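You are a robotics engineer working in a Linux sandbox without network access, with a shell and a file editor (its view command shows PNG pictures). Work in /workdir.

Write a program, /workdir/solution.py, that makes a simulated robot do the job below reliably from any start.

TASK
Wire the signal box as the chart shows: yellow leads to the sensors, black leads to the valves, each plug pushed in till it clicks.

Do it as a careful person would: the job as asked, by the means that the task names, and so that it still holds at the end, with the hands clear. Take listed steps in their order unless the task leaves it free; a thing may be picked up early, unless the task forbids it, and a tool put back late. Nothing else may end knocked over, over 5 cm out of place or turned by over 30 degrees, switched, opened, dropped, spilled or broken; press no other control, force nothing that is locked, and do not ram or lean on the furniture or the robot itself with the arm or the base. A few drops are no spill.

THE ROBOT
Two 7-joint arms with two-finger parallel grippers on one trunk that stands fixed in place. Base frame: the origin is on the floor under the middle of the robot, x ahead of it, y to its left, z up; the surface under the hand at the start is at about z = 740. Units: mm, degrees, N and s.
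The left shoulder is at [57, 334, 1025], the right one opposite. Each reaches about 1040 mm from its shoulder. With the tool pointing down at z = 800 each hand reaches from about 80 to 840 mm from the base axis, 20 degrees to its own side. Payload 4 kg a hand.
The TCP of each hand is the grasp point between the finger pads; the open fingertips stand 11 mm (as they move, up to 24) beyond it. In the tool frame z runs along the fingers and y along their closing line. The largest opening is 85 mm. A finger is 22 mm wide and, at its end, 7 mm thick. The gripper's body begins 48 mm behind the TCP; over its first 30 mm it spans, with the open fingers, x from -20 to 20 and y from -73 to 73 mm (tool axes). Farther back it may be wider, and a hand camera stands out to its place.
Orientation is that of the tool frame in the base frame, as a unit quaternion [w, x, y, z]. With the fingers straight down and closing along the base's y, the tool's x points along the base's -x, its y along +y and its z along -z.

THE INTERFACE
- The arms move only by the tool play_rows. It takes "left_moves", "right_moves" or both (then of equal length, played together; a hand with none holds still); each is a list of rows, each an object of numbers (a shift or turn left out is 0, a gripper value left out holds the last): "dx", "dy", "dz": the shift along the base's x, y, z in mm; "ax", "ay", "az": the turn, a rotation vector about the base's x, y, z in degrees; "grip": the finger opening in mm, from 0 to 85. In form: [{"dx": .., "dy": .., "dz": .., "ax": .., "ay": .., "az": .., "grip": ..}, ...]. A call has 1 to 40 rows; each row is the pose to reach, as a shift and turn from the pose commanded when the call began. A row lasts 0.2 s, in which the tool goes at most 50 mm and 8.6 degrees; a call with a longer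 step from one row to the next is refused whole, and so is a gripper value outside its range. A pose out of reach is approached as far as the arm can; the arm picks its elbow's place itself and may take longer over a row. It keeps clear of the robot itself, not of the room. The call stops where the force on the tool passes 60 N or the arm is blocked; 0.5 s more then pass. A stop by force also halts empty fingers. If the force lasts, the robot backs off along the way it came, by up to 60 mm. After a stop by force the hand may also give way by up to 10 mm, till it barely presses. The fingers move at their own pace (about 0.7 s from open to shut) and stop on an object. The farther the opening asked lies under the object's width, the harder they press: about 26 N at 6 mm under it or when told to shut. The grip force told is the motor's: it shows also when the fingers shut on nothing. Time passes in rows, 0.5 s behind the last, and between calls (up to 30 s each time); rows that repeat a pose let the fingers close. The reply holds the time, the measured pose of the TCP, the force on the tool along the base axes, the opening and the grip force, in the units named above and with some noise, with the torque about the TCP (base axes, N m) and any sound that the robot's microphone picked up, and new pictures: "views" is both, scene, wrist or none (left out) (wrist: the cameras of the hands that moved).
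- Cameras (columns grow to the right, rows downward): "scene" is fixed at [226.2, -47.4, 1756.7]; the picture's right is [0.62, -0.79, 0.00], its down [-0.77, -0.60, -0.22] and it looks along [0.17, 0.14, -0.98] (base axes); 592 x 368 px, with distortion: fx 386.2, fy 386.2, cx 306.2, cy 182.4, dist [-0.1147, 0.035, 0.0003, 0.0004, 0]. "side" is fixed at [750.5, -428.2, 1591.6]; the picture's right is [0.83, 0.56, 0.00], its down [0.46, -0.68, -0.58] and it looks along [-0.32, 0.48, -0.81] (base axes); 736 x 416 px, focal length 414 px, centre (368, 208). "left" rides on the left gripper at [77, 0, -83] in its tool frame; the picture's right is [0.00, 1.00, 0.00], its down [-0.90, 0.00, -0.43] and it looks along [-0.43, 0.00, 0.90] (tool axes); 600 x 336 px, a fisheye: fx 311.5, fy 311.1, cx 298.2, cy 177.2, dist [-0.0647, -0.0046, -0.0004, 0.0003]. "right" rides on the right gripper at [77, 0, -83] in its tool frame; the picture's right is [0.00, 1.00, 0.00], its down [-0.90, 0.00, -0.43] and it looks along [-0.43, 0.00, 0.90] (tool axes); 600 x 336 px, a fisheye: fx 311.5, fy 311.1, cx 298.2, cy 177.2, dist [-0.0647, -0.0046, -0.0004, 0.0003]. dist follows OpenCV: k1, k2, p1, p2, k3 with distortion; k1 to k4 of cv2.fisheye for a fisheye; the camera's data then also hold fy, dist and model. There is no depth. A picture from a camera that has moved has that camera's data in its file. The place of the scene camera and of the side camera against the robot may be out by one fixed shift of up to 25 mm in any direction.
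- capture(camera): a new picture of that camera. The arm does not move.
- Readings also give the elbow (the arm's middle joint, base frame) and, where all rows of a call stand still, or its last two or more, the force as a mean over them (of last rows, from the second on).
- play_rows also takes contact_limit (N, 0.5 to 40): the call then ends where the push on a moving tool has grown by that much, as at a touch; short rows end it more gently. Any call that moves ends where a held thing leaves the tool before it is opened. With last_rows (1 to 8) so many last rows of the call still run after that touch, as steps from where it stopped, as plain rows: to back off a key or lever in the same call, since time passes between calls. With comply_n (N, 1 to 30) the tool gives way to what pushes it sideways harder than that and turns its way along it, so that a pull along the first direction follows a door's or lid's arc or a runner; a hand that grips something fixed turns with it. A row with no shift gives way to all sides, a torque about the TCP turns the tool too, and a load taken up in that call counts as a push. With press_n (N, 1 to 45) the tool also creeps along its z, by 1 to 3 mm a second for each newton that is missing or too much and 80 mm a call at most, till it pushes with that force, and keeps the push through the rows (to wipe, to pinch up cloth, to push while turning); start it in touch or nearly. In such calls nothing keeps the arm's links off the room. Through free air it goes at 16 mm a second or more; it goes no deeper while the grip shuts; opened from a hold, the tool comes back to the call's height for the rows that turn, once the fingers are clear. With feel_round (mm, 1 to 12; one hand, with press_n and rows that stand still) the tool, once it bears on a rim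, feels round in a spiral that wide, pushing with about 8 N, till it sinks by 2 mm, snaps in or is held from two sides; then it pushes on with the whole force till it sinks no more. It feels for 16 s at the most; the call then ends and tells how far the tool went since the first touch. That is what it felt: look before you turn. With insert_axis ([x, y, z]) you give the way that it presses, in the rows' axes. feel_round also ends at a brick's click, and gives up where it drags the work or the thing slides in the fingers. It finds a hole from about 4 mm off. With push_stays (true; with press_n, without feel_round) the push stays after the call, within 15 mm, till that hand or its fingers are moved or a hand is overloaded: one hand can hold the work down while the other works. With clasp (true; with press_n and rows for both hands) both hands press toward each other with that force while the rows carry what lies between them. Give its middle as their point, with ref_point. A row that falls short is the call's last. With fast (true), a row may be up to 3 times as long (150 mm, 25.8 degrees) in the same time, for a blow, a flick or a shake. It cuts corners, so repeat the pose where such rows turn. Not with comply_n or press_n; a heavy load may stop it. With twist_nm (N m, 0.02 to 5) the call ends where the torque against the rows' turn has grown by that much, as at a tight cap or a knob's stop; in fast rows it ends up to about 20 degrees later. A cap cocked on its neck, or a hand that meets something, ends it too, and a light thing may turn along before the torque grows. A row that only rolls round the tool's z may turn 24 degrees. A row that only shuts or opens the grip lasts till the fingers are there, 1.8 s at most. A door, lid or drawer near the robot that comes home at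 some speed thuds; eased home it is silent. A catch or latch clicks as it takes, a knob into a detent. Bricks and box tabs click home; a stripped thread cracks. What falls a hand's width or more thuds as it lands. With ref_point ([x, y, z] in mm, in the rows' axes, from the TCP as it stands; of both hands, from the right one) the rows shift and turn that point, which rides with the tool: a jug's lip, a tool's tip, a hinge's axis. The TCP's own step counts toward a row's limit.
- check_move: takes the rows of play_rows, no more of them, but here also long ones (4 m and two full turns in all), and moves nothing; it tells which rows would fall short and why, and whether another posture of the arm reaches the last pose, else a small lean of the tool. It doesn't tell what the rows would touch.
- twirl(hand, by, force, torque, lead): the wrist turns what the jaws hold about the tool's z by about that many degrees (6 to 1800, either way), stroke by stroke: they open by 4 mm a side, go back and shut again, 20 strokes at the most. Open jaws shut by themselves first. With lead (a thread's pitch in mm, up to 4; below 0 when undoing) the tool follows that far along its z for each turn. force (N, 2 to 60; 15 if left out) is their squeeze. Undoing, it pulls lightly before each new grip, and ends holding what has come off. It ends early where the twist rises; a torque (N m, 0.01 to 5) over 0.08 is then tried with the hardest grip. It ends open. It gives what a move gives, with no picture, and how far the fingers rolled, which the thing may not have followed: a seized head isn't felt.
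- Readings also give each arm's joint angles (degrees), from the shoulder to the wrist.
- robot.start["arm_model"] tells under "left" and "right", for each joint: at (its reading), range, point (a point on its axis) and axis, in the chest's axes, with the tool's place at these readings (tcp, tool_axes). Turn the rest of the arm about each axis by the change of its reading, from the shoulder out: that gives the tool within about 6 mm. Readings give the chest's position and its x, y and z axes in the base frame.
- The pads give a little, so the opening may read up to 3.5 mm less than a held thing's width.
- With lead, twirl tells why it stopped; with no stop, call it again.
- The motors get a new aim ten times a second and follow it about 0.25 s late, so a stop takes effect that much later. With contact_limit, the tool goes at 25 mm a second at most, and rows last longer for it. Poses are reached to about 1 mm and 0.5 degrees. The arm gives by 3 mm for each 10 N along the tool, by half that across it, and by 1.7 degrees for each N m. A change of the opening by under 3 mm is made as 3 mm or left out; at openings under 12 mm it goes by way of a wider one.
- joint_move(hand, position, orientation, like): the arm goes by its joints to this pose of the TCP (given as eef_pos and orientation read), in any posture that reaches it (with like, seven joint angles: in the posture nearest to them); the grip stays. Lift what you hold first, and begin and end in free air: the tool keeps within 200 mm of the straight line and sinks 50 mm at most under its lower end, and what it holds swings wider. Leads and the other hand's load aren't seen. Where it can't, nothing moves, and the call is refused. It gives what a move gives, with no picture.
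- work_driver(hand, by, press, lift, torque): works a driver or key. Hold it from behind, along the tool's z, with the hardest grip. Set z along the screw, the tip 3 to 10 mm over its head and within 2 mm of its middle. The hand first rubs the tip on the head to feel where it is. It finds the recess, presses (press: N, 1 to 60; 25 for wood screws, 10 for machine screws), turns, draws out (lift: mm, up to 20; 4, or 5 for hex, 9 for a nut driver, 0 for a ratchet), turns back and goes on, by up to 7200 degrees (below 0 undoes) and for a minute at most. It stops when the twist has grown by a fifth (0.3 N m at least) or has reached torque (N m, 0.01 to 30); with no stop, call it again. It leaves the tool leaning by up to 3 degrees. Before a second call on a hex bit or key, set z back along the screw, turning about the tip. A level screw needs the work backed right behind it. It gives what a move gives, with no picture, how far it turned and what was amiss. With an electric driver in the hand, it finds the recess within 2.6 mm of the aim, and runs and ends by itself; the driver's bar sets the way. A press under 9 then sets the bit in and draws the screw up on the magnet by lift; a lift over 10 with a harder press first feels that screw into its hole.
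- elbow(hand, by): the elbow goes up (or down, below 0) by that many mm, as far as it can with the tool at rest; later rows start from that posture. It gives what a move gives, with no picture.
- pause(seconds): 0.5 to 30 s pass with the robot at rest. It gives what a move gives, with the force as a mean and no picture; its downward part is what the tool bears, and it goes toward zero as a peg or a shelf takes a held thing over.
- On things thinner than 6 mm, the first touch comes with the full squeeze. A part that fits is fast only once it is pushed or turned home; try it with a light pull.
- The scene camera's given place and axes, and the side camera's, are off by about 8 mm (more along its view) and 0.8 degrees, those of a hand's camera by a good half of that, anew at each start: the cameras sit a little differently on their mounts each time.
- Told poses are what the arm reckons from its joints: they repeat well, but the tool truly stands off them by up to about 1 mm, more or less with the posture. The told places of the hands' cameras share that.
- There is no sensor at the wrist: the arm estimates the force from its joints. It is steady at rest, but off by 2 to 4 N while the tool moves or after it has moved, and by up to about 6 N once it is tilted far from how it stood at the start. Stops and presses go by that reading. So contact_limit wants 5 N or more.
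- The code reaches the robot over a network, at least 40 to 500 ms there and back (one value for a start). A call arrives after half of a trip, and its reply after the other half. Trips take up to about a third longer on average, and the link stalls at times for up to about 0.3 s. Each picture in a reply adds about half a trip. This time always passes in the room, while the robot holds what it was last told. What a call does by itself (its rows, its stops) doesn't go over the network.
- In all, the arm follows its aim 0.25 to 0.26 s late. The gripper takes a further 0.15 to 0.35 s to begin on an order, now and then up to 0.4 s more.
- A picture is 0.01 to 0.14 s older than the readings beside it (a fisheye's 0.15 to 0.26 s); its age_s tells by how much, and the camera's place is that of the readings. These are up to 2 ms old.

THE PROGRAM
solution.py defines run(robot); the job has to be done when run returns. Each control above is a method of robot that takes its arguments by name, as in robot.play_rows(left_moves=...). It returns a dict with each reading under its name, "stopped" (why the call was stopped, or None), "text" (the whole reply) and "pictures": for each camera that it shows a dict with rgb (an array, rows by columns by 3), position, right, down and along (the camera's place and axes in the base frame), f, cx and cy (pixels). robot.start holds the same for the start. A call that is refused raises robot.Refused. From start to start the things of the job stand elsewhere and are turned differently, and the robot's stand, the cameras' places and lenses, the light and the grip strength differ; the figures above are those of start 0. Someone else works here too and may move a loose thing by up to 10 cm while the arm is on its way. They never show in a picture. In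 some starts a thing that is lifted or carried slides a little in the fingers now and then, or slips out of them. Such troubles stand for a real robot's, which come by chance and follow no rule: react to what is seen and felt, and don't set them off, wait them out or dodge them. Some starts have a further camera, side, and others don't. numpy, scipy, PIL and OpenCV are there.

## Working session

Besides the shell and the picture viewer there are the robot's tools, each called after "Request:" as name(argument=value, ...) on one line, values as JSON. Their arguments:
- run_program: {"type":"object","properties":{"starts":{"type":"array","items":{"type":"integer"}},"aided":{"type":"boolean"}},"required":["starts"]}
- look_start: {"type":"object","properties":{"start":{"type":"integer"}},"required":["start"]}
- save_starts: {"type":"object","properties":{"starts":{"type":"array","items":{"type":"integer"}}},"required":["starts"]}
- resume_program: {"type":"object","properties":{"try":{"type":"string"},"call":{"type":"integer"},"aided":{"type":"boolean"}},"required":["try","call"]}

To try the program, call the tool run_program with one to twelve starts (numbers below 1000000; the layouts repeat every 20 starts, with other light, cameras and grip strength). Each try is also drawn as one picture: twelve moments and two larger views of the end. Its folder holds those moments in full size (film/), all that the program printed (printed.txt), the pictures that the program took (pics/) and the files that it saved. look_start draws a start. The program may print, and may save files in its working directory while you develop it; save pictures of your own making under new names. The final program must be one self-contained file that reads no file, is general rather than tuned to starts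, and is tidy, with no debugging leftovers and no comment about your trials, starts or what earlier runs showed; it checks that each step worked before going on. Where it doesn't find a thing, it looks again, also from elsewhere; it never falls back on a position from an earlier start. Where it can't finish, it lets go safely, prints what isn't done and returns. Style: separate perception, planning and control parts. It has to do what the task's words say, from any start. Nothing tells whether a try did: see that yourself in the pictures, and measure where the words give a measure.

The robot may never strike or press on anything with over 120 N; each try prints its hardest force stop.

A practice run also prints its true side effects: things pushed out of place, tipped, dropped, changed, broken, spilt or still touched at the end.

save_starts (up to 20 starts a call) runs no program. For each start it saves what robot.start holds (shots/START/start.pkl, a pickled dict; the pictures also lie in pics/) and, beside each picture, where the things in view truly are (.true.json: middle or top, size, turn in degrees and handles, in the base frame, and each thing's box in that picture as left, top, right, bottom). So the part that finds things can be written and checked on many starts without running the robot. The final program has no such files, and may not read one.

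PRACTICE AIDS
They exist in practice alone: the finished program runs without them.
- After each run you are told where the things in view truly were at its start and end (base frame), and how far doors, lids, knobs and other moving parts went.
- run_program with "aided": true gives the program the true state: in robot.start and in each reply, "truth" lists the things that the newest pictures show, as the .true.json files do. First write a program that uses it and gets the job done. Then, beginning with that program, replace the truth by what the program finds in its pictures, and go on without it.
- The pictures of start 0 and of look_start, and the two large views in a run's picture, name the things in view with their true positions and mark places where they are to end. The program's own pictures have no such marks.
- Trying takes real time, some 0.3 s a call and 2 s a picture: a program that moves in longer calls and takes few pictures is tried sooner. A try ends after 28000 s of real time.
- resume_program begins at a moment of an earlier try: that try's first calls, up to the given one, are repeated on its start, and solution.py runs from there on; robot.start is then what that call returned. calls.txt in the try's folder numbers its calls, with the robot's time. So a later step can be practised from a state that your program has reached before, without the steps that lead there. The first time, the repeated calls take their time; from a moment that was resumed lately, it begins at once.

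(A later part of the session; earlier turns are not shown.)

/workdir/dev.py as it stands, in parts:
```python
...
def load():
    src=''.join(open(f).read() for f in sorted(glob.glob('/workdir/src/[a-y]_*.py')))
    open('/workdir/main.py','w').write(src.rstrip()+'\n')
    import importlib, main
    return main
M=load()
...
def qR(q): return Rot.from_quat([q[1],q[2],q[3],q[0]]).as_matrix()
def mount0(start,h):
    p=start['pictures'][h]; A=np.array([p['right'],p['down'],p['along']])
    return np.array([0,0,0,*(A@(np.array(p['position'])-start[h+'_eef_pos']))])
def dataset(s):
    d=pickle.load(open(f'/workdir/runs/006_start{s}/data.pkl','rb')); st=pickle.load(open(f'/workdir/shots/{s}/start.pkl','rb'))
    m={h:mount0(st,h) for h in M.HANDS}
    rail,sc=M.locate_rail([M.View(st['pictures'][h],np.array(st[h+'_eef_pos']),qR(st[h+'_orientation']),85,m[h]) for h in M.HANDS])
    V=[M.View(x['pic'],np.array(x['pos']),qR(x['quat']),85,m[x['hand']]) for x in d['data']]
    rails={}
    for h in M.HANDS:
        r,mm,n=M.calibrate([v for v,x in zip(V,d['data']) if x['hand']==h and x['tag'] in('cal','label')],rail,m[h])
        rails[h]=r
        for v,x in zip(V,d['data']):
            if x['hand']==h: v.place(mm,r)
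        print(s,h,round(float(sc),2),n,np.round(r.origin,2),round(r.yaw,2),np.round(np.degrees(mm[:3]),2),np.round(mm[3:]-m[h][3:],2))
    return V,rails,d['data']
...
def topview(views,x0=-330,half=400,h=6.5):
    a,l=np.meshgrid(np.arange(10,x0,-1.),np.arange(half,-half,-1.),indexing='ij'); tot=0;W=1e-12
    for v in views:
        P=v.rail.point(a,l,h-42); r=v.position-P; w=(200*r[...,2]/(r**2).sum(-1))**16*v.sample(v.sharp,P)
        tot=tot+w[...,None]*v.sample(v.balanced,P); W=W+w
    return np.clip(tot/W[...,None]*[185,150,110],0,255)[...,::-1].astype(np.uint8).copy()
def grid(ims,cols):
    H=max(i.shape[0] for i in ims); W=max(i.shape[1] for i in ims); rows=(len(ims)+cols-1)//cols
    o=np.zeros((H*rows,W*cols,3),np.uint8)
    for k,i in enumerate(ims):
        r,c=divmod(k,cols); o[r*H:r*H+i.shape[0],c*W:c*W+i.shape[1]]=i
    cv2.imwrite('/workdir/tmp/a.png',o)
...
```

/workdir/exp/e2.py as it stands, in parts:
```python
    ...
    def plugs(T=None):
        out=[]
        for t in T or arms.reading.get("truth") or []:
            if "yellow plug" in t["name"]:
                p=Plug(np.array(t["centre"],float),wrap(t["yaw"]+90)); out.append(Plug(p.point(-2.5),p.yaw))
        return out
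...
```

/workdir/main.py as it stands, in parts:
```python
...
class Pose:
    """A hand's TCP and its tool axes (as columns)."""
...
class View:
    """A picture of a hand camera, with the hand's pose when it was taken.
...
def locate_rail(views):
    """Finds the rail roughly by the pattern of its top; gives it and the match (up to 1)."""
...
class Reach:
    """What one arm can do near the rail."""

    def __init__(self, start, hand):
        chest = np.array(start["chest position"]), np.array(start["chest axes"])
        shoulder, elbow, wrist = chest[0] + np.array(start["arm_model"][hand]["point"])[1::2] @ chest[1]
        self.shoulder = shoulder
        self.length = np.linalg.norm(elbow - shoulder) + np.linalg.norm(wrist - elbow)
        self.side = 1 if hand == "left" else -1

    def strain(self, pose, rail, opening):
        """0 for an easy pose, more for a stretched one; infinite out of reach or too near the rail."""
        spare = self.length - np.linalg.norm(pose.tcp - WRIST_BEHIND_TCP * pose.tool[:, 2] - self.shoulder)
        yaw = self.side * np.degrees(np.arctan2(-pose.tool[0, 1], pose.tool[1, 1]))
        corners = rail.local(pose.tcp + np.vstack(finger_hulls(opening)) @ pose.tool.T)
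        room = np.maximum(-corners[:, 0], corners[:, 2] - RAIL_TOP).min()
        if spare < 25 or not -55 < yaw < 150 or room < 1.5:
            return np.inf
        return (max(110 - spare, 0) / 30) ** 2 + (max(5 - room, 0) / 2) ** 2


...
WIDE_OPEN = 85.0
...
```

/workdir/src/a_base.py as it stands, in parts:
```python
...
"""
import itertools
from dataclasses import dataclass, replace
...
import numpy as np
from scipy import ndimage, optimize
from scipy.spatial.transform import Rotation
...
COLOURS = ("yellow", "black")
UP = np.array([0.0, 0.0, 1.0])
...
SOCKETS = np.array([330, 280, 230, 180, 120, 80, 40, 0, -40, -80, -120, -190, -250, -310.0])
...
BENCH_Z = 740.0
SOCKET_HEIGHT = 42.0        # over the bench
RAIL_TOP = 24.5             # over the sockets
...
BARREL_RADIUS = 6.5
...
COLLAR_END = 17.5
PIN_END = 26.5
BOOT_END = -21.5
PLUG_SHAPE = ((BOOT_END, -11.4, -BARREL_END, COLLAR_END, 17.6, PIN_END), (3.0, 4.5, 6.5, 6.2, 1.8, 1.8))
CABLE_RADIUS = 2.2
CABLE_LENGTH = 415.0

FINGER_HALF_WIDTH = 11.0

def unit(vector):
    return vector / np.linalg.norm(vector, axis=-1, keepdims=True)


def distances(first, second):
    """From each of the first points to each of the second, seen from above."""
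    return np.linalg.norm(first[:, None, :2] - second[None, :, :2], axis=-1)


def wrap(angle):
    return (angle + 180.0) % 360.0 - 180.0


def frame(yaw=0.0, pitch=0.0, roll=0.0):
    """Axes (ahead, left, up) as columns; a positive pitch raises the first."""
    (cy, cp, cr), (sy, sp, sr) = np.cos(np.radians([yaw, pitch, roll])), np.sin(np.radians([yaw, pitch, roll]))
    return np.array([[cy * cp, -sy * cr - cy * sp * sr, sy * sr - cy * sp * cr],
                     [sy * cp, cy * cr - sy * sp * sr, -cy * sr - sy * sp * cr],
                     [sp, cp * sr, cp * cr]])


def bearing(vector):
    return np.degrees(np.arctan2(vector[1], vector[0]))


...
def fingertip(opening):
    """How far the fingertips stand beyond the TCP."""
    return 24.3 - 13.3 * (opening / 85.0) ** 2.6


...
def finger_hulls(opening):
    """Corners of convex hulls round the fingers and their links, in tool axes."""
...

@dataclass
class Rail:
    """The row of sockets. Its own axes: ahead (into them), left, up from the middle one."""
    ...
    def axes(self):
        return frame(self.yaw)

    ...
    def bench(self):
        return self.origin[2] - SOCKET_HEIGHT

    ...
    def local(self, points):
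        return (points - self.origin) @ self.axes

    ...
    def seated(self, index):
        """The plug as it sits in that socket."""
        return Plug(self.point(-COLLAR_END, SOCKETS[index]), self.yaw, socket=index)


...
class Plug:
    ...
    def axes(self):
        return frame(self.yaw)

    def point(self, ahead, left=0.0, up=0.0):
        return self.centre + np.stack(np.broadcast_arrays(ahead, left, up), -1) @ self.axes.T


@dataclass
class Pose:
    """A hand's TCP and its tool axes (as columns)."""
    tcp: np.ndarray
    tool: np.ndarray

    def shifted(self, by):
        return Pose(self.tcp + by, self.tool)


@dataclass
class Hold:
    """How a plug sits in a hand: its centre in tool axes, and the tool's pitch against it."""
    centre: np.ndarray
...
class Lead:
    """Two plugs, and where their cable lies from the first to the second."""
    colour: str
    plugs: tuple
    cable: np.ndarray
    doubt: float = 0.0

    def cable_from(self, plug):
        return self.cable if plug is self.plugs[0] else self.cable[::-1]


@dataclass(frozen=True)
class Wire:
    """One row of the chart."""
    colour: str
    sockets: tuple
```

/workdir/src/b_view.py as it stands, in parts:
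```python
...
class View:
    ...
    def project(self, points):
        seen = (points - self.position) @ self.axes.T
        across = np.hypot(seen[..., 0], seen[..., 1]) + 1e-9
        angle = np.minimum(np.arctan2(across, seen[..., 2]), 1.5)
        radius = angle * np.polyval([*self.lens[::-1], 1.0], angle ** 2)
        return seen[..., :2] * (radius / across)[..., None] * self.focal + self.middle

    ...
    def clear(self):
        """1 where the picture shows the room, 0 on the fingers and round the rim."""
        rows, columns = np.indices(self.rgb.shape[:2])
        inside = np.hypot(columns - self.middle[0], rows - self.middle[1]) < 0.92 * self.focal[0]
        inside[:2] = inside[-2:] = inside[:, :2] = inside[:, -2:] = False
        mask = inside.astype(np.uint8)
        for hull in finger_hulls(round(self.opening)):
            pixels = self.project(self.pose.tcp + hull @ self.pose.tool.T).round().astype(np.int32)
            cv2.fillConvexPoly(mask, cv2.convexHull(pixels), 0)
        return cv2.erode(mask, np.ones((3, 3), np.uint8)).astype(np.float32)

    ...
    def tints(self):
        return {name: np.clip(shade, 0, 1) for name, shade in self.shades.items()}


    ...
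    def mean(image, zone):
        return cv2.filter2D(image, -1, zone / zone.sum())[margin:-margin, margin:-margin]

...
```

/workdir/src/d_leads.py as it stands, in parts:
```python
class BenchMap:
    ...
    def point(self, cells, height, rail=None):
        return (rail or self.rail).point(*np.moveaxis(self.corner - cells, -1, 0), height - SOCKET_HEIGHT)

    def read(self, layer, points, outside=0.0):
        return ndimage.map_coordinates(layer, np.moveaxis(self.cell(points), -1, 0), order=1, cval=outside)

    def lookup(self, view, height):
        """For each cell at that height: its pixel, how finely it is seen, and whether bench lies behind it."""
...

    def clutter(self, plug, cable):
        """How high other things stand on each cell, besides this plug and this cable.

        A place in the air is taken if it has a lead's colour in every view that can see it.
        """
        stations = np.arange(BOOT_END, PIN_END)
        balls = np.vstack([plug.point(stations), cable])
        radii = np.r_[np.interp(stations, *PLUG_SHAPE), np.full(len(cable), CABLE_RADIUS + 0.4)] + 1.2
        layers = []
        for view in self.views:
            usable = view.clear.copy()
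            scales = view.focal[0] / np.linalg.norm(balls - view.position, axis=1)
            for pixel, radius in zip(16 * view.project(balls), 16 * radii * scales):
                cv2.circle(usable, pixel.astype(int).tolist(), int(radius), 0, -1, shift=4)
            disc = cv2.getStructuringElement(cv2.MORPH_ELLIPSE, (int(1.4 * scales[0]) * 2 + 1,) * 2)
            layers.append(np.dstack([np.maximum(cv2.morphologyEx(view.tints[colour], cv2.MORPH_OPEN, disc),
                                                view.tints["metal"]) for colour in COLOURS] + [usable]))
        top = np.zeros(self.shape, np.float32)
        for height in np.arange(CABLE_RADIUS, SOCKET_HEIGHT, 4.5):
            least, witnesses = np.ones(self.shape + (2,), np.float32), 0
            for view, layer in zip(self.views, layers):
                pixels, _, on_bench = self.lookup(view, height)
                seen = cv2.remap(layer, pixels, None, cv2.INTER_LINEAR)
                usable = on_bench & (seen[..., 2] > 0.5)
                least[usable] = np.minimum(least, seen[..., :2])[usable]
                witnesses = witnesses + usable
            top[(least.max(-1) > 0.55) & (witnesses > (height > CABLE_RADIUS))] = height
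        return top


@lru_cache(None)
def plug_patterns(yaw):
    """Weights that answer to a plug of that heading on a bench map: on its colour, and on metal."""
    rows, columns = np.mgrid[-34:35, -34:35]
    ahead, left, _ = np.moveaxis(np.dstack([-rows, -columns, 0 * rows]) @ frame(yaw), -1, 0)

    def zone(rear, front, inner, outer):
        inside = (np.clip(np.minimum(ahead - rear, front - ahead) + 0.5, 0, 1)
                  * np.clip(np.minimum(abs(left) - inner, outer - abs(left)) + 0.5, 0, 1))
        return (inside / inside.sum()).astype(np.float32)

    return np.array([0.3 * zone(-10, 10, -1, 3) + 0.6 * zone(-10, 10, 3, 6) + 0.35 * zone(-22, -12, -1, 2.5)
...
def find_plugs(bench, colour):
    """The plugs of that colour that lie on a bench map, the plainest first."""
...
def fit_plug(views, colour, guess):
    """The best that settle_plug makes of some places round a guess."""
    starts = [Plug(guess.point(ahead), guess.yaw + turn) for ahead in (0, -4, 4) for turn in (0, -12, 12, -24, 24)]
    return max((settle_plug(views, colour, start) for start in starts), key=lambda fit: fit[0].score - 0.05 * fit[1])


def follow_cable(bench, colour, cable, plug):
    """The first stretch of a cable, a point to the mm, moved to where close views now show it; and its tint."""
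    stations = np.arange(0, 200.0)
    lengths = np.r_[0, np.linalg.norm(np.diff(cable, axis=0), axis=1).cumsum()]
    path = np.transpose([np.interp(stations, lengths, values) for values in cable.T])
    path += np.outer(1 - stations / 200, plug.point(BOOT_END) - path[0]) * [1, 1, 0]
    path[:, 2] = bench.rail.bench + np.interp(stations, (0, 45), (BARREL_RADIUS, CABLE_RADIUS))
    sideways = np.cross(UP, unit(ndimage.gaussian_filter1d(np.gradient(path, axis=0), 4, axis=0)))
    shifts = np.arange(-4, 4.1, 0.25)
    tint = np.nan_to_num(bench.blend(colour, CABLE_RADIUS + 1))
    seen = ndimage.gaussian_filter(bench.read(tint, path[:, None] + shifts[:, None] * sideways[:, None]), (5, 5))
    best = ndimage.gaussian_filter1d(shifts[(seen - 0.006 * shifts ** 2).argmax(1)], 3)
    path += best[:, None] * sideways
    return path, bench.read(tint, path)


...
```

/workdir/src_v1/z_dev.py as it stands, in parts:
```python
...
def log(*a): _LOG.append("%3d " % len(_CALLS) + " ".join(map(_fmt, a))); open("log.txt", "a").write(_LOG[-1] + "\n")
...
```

View /workdir/tmp/a.png

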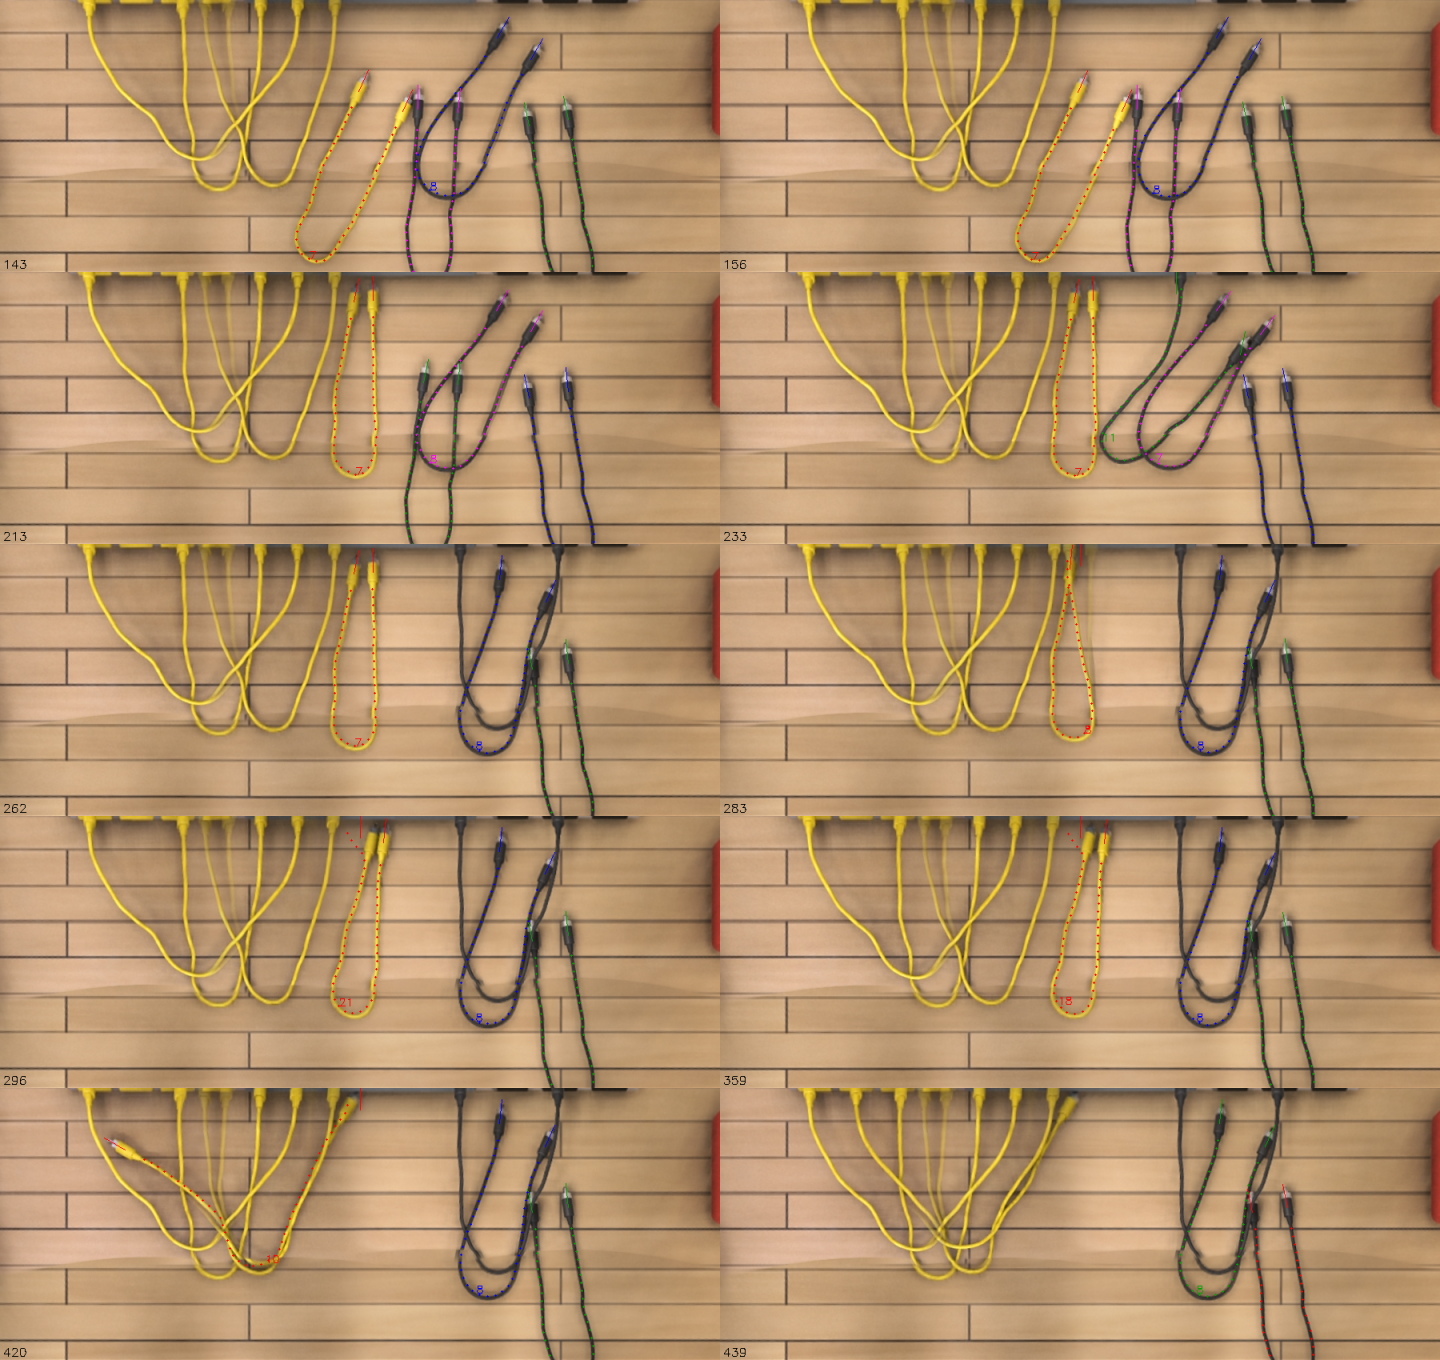

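```bash
cd /workdir; cat > t11.py <<'E'
from dev import *
ims=[]; D={}
for s in range(20):
    st=pickle.load(open(f'shots/{s}/start.pkl','rb'))
    V=[M.View(st['pictures'][h],M.Pose(np.array(st[h+'_eef_pos']),qR(st[h+'_orientation'])),85,mount0(st,h)) for h in M.HANDS]
    rail,sc=M.locate_rail(V)
    for v in V: v.rail=rail
    im=topview(V,-330,480); im=cv2.resize(im,None,fx=.42,fy=.42,interpolation=cv2.INTER_AREA)
    cv2.putText(im,'%d x%d y%d'%(s,*rail.origin[:2]),(3,135),0,.45,(0,0,255),1); ims.append(im)
grid(ims,4)
E
python t11.py; ls shots/0 shots/0/pics; python - <<'E'
import json
d=json.load(open('/workdir/shots/0/pics/000_left.true.json')); print(d if isinstance(d,list) else d.keys())
E
```

```text
shots/0:
pics
start.pkl

shots/0/pics:
000_left.json
000_left.png
000_left.true.json
000_right.json
000_right.png
000_right.true.json
000_scene.json
000_scene.png
000_scene.true.json
000_side.json
000_side.png
000_side.true.json
dict_keys(['time_s', 'things'])
```

View /workdir/tmp/a.png

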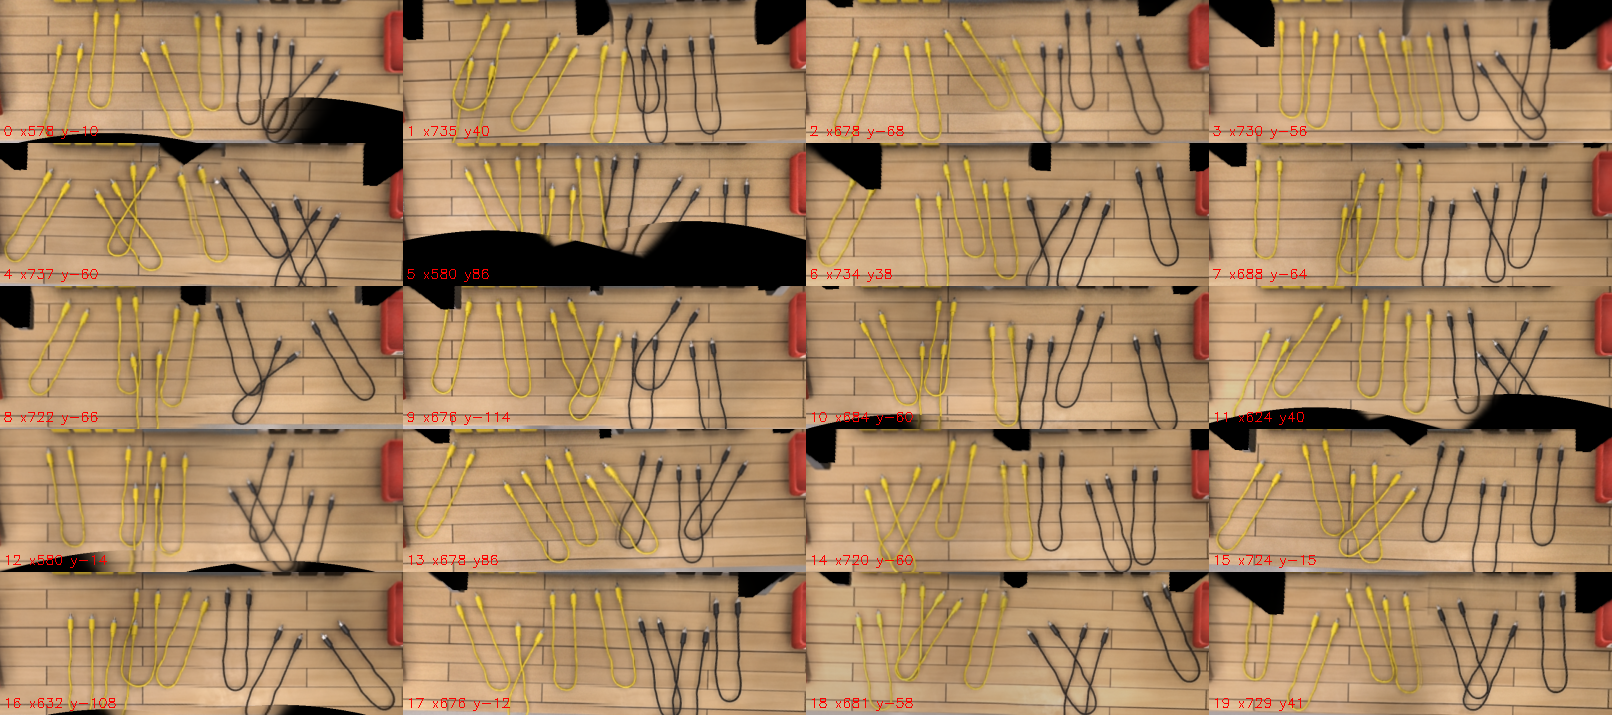

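```bash
cd /workdir; python - <<'E'
p='src/a_base.py'; s=open(p).read()
s=s.replace('''@dataclass
class Rail:''','''@lru_cache(None)
def finger_undersides(opening):
    """Points 1.5 mm apart on what the fingers and their links show from their tips, in tool axes."""
    x, y = np.mgrid[-18.75:19:1.5, 0.75:34:1.5].reshape(2, -1)
    pad = (abs(x) < FINGER_HALF_WIDTH) & (y < 15)
    back = np.where(pad, np.interp(y, (7.5, 15), (0, 20)), np.interp(y, (13, 32), (37, 46)))
    return np.vstack([np.c_[x, side * (opening / 2 + y), fingertip(opening) - back] for side in (1, -1)])


@dataclass
class Rail:''')
s=s.replace('''        return self.centre + np.stack(np.broadcast_arrays(ahead, left, up), -1) @ self.axes.T

''','''        return self.centre + np.stack(np.broadcast_arrays(ahead, left, up), -1) @ self.axes.T

    @cached_property
    def balls(self):
        """Its shape, as rows of x, y, z and radius."""
        stations = np.arange(BOOT_END, PIN_END)
        return np.c_[self.point(stations), np.interp(stations, *PLUG_SHAPE)]

''')
s=s.replace('''    def shifted(self, by):
        return Pose(self.tcp + by, self.tool)
''','''    def shifted(self, by):
        return Pose(self.tcp + by, self.tool)

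    def place(self, points):
        """Where these points in tool axes are in the room."""
        return self.tcp + points @ self.tool.T
''')
s=s.replace('''    """Two plugs, and where their cable lies from the first to the second."""''','''    """Two plugs, and where their cable lies on the bench from the first to the second."""''')
s=s.replace('''        return self.cable if plug is self.plugs[0] else self.cable[::-1]
''','''        return self.cable if plug is self.plugs[0] else self.cable[::-1]

    @property
    def sockets(self):
        return [plug.socket for plug in self.plugs if plug.socket is not None]

    def balls(self, but=None):
        """Its shape as in Plug.balls, but for one plug and the cable next to it. It hangs down from the sockets."""
        cable = self.cable if but is None else self.cable_from(but)[10:]
        drop = np.zeros(len(cable))
        for plug in self.plugs:
            if plug.socket is not None:
                away = distances(cable, plug.centre[None])[:, 0]
                drop = np.maximum(drop, np.interp(away, (35, 150), (SOCKET_HEIGHT - 2 * CABLE_RADIUS, 0)))
        return np.vstack([np.c_[cable + drop[:, None] * UP, np.full(len(cable), CABLE_RADIUS)],
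                          *(plug.balls for plug in self.plugs if plug is not but)])
''')
open(p,'w').write(s)
p='src/b_view.py'; s=open(p).read()
s=s.replace("self.project(self.pose.tcp + hull @ self.pose.tool.T)","self.project(self.pose.place(hull))")
open(p,'w').write(s)
p='src/d_leads.py'; s=open(p).read()
a=s.index('    def clutter('); b=s.index('@lru_cache(None)\ndef plug_patterns')
s=s[:a]+'''    def clutter(self, plug, cable, seated):
        """A function that tells how high other things than this plug and cable stand at some points.

        A place in the air is taken if it has a lead's colour in every view that can see it.
        """
        own = np.vstack([plug.balls, np.c_[cable, np.full(len(cable), CABLE_RADIUS + 0.4)]])
        layers = []
        for view in self.views:
            usable = view.clear.copy()
            scales = view.focal[0] / np.linalg.norm(own[:, :3] - view.position, axis=1)
            for pixel, radius in zip(16 * view.project(own[:, :3]), 16 * (own[:, 3] + 1.2) * scales):
                cv2.circle(usable, pixel.astype(int).tolist(), int(radius), 0, -1, shift=4)
            layers.append(np.dstack([np.maximum(view.tints[colour], view.tints["metal"]) for colour in COLOURS]
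                                    + [usable]))
        top = np.zeros(self.shape, np.float32)
        for height in np.arange(CABLE_RADIUS, SOCKET_HEIGHT, 3.0):
            least, witnesses = np.ones(self.shape + (2,), np.float32), 0
            for view, layer in zip(self.views, layers):
                pixels, _, on_bench = self.lookup(view, height)
                seen = cv2.remap(layer, pixels, None, cv2.INTER_LINEAR)
                usable = on_bench & (seen[..., 2] > 0.5)
                least[usable] = np.minimum(least, seen[..., :2])[usable]
                witnesses = witnesses + usable
            top[(least.max(-1) > 0.6) & (witnesses > (height > CABLE_RADIUS))] = height
        for socket in seated:
            balls = self.rail.seated(socket).balls
            for cell, radius in zip(self.cell(balls[:, :3]).round().astype(int), balls[:, 3]):
                cv2.circle(top, cell[::-1].tolist(), round(radius + 1), SOCKET_HEIGHT + radius + 6, -1)
        return lambda points: self.read(top, points)


'''+s[b:]
s=s.replace('''def follow_cable(''','''def find_again(bench, colour, plug):
    """A plug as close views show it, or None if it does not lie still and plain near where it was seen."""
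    def change(found):
        return np.linalg.norm((found.centre - plug.centre)[:2]) + 0.25 * abs(wrap(found.yaw - plug.yaw))

    near = [found for found in find_plugs(bench, colour) if change(found) < 22]
    if not near:
        return None
    found, roll = fit_plug(bench.views, colour, min(near, key=lambda found: change(found) - 20 * found.score))
    return found if found.score > 0.45 and roll < 0.8 else None


def follow_cable(''')
open(p,'w').write(s)
E
cat > src/e_plan.py <<'E'


# =============================================================================
# Planning
# =============================================================================
# Options are weighed by costs: about 1 is a slight risk, and HOPELESS is as bad as having to pull a plug free.

HOPELESS = 8.0
WRIST_BEHIND_TCP = 310.0
PLUG_OPENINGS = {21.0: 0.0, 17.0: 0.7}                          # with their costs
PLUG_GRIPS = {-1.0: 0.0, -4.5: 0.4, 2.0: 0.6, -8.0: 1.2}        # places along the barrel, with their costs
CABLE_OPENING = 13.0


class Reach:
    """What one arm can do near the rail."""

    def __init__(self, start, hand):
        chest = np.array(start["chest position"]), np.array(start["chest axes"])
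        shoulder, elbow, wrist = chest[0] + np.array(start["arm_model"][hand]["point"])[1::2] @ chest[1]
        self.shoulder = shoulder
        self.length = np.linalg.norm(elbow - shoulder) + np.linalg.norm(wrist - elbow)
        self.side = 1 if hand == "left" else -1

    def spare(self, pose):
        """How much farther the arm could stretch."""
        return self.length - np.linalg.norm(pose.tcp - WRIST_BEHIND_TCP * pose.tool[:, 2] - self.shoulder)

    def nearest_yaw(self, yaw):
        """The heading nearest to that one which the wrist can turn to."""
        return self.side * np.clip(self.side * wrap(yaw), -52, 120)

    def eased(self, pose):
        """A pose for looking at the bench, leaned toward the shoulder as far as it takes to reach it."""
        pivot = np.r_[pose.tcp[:2], BENCH_Z]
        turn = Rotation.from_rotvec(unit(np.cross(UP, self.shoulder - pivot)), degrees=True).as_matrix()
        eased = pose
        for _ in range(30):
            if self.spare(eased) < 40:
                eased = Pose(pivot + turn @ (eased.tcp - pivot), turn @ eased.tool)
        lowest = [leaned.place(np.vstack(finger_hulls(WIDE_OPEN)))[:, 2].min() for leaned in (pose, eased)]
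        return eased.shifted(UP * (lowest[0] - lowest[1]))

    def strain(self, rail, pose, opening):
        """The cost of a pose: 0 for an easy one, infinite out of reach or too near the rail."""
        spare, yaw = self.spare(pose), bearing(np.cross(pose.tool[:, 1], UP))
        if spare < 25 or abs(self.nearest_yaw(yaw) - yaw) > 0.1:
            return np.inf
        corners = rail.local(pose.place(np.vstack(finger_hulls(opening))))
        room = np.maximum(-corners[:, 0], corners[:, 2] - RAIL_TOP).min()
        return np.inf if room < 1.5 else (max(100 - spare, 0) / 45) ** 2 + (max(5 - room, 0) / 2) ** 2


@dataclass
class Grasp:
    cost: float
    hold: Hold
    opening: float


def bench_hold(radius, pitch, along=0.0):
    """The hold on a round thing that lies on the bench, in which the fingertips just miss the bench."""
    lean = np.radians(pitch)
    tips = 0.15 * radius + FINGER_HALF_WIDTH * abs(np.sin(lean))
    return Hold(np.array([along, 0.0, fingertip(2 * radius) + (tips - radius) / np.cos(lean)]), pitch)


def choose_roll(reach, rail, hold, socket):
    """The easiest roll of the hand about a held plug for pushing it into a socket: (cost, roll)."""
    home = rail.seated(socket)
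    return min((reach.strain(rail, hold.pose(home, roll), max(PLUG_OPENINGS)) + (roll / 14) ** 2, roll)
               for roll in range(-24, 25, 6))


def effort(reach, rail, plug, socket):
    """Roughly what it costs that arm to take a plug and push it in, were nothing in the way."""
    holds = [bench_hold(BARREL_RADIUS, pitch, -1.0) for pitch in (0, 6, 12, 18)]
    costs = [(reach.strain(rail, hold.pose(plug), max(PLUG_OPENINGS)) + (hold.pitch / 8) ** 2, hold) for hold in holds]
    return min([cost + choose_roll(reach, rail, hold, socket)[0] for cost, hold in costs if cost < HOPELESS] + [np.inf])


def hindrance(heights, rail, pose, opening, radius):
    """The cost of what is in the way of open fingers that sink to a pose and shut on a thing of that radius."""
    points = pose.place(finger_undersides(opening))
    depth = heights(points) - (points[:, 2] - rail.bench)
    x, y = np.mgrid[-10.5:11:1.5, radius + 1.5:opening / 2 + 0.1:1.5].reshape(2, -1)
    between = heights(pose.place(np.c_[np.r_[x, x], np.r_[y, -y], np.full(2 * len(x), fingertip(opening))]))
    return 3 * min((depth > 0.5).sum() / 20, 1) + (depth > 7).sum() / 2 + (between > 1.1).sum() / 2


def choose_grasp(reach, rail, heights, plug, socket):
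    """The best way for an arm to take a plug so that it can push it into a socket."""
    grasps = []
    for pitch, (along, oddness) in itertools.product(range(-4, 21, 2), PLUG_GRIPS.items()):
        hold = bench_hold(BARREL_RADIUS, pitch, along)
        pose = hold.pose(plug)
        ease = choose_roll(reach, rail, hold, socket)[0] + (pitch / 8) ** 2
        for opening, tightness in PLUG_OPENINGS.items():
            cost = oddness + tightness + hindrance(heights, rail, pose, opening, BARREL_RADIUS)
            grasps.append((cost + ease + reach.strain(rail, pose, opening), Grasp(cost, hold, opening)))
    total, grasp = min(grasps, key=lambda option: option[0])
    return grasp if np.isfinite(total) else replace(grasp, cost=np.inf)


def crowding(plug, balls, blur):
    """The cost to be expected from taking a plug beside a thing whose place is known to within blur."""
    ahead, left, up = ((balls[:, :3] - plug.centre) @ plug.axes).T
    top = up + BARREL_RADIUS + balls[:, 3]
    aside = np.interp(top, (5, 13, 25, 42, 48), (14, 16, 22, 25, 40)) + balls[:, 3] - abs(left)
    along = np.interp(top, (42, 48), (9, 18)) + 0.5 * balls[:, 3] - abs(ahead + 2)
    harm = np.interp(top, (5, 12), (0.6 * HOPELESS, HOPELESS))
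    return (harm * special.ndtr(aside / blur) * special.ndtr(along / blur)).max()


def laid_lead(rail, wire):
    """Roughly how the lead of a finished wire comes to lie."""
    first, second = SOCKETS[list(wire.sockets)]
    part = np.linspace(-1, 1, 83)
    out = 1 - abs(part)
    depth = COLLAR_END - BOOT_END + out * np.sqrt(CABLE_LENGTH ** 2 - 1.3 * (first - second) ** 2) / 2
    left = (first + second) / 2 + (second - first) / 2 * np.sign(part) * (1 - out ** 2)
    return Lead(wire.colour, tuple(map(rail.seated, wire.sockets)), rail.point(-depth, left, CABLE_RADIUS - SOCKET_HEIGHT))


def left_behind(rail, plug, partner, socket):
    """Where the partner comes to lie when a lead's first plug is put in, and the cost of the doubt about that.

    If the plug moves well away from it, the springy cable only turns it outward; else it rolls off.
    """
    (ahead, left, _), (own_ahead, own_left, up) = rail.local(plug.centre), rail.local(partner.centre)
    outward = np.sign(own_left - left)
    spacing = (own_left - SOCKETS[socket]) * outward
    wider = max(spacing - 60, 0)
    own_ahead = min(own_ahead + 8 + 0.32 * (-COLLAR_END - ahead) * np.exp(-wider / 100), -PIN_END)
    own_left += outward * (30 * np.exp(-wider / 50) - max(spacing - 320, 0))
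    yaw = outward * min(0.17 * wider + 0.35 * (-COLLAR_END - own_ahead), 85)
    doubt = min((max(135 - spacing, 0) / 35) ** 2 + (max(spacing - 250, 0) / 45) ** 2, HOPELESS)
    return Plug(rail.point(own_ahead, own_left, up), rail.yaw + yaw), doubt


@dataclass
class Step:
    """One plug of a lead, and the socket that it goes into."""
    lead: Lead
    plug: Plug
    socket: int


def ways_to_wire(rail, lead, wires, seated):
    """Each way to go on with a lead: its wire, its cost of its own, and its plugs to take, each with its socket."""
    loose = sorted((plug for plug in lead.plugs if plug.socket is None), key=lambda plug: -rail.local(plug.centre)[1])
    for wire in wires:
        empty = [socket for socket in wire.sockets if socket not in seated]
        if wire.colour != lead.colour or len(empty) != len(loose) or not set(lead.sockets) <= set(wire.sockets):
            continue
        for first, (plug, socket) in enumerate(zip(loose, empty)):
            moves, cost = [(plug, socket)], crowding(plug, lead.balls(but=plug), 3)
            if len(loose) == 2:
                partner, doubt = left_behind(rail, plug, loose[1 - first], socket)
                moves.append((partner, empty[1 - first]))
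                cost += doubt
            yield wire, cost, moves


def choose_step(reaches, rail, wires, leads, seated, setbacks):
    """The first step of the order of work in which the fingers meet the fewest other plugs and cables.

    leads are the unfinished ones, and setbacks counts the failures at each socket. None if nothing can be done.
    """
    things = {lead: lead.balls() for lead in leads} | {wire: laid_lead(rail, wire).balls() for wire in wires}
    options = []
    for lead in leads:
        for wire, cost, moves in ways_to_wire(rail, lead, wires, seated):
            cost += sum(0.5 * min(HOPELESS * 1.5, *(effort(reach, rail, *move) for reach in reaches)) for move in moves)
            nuisance = {thing: sum(crowding(plug, balls, 3 + 7 * later + 5 * (thing in wires))
                                   for later, (plug, _) in enumerate(moves))
                        for thing, balls in things.items() if thing is not lead}
            options.append((wire, cost + 3 * setbacks[moves[0][1]], nuisance, Step(lead, *moves[0])))

    @lru_cache(None)
    def cheapest(waiting, finished):
        best = (np.inf if waiting else 0.0, None)
        for wire, cost, nuisance, step in options:
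            if step.lead in waiting and wire not in finished:
                others = waiting - {step.lead}
                total = (cost + sum(nuisance[thing] for thing in others | finished)
                         + 2 * sum(len(other.sockets) for other in others)
                         + 0.9 * cheapest(others, finished | {wire})[0])
                best = min(best, (total, step), key=lambda option: option[0])
        return best

    total, step = cheapest(frozenset(leads), frozenset(wire for wire in wires if seated >= set(wire.sockets)))
    log("plan", total)
    return step


def choose_cable_grip(reach, rail, heights, cable, tint):
    """The best place to take hold of a plug's cable: (cost, that piece of it, hold)."""
    options = []
    for station in range(14, 160, 3):
        piece = Plug(np.r_[cable[station, :2], rail.bench + CABLE_RADIUS], bearing(cable[station - 8] - cable[station + 8]))
        faint = 20 * np.clip(0.6 - tint[station - 10:station + 11], 0, 1).mean()
        for pitch, turn in itertools.product((0, 5, 10), (0, -20, 20, 180)):
            hold, turned = bench_hold(CABLE_RADIUS, pitch), replace(piece, yaw=piece.yaw + turn)
            pose = hold.pose(turned)
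            cost = reach.strain(rail, pose, CABLE_OPENING) + faint + station / 50 + pitch / 5 + 2 * (turn != 0)
            if np.isfinite(cost):
                options.append((cost + 2 * hindrance(heights, rail, pose, CABLE_OPENING, CABLE_RADIUS), turned, hold))
    return min(options, key=lambda option: option[0], default=(np.inf, None, None))


def choose_pull(reach, reaches, rail, things, step, piece, hold):
    """The pose to pull a held piece of cable to, so that its plug trails behind it to a free and handy place."""
    heading, length = bearing(step.plug.centre - piece.centre), np.linalg.norm(step.plug.centre - piece.centre)
    options = []
    for turn, distance in itertools.product(range(-60, 61, 15), (35, 55, 80, 110)):
        swing = turn - 2 * np.degrees(np.arctan(np.tan(np.radians(turn / 2)) * np.exp(-distance / length)))
        path = [Plug(piece.centre - part * distance * frame(heading + turn)[:, 0],
                     reach.nearest_yaw(piece.yaw + part * swing)) for part in (0.5, 1.0)]
        plug = Plug(path[-1].centre + length * frame(heading + swing)[:, 0] + UP * (BARREL_RADIUS - CABLE_RADIUS),
                    heading + swing)
        ahead, left, _ = rail.local(plug.centre)
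        cost = (distance / 70 + (turn / 45) ** 2 + (max(-190 - ahead, abs(left) - 350, 0) / 15) ** 2
                + reach.strain(rail, hold.pose(path[-1]), CABLE_OPENING)
                + min(3 * HOPELESS, *(effort(other, rail, plug, step.socket) for other in reaches)))
        for balls in things:
            cost += crowding(plug, balls, 6) + max(crowding(replace(place, centre=place.centre + 16 * UP),
                                                            balls[balls[:, 2] > rail.bench + 14], 6)
                                                   for place in path) * (balls[:, 2].max() > rail.bench + 14)
        options.append((cost, hold.pose(path[-1])))
    return min(options, key=lambda option: option[0])
E
sed -i 's/from scipy import ndimage, optimize/from scipy import ndimage, optimize, special/; s/^FINGER_HALF_WIDTH = 11.0/FINGER_HALF_WIDTH = 11.0\nWIDE_OPEN = 85.0/; s/^import itertools/import itertools\nfrom collections import Counter/' src/a_base.py
```

```text
(no output)
```

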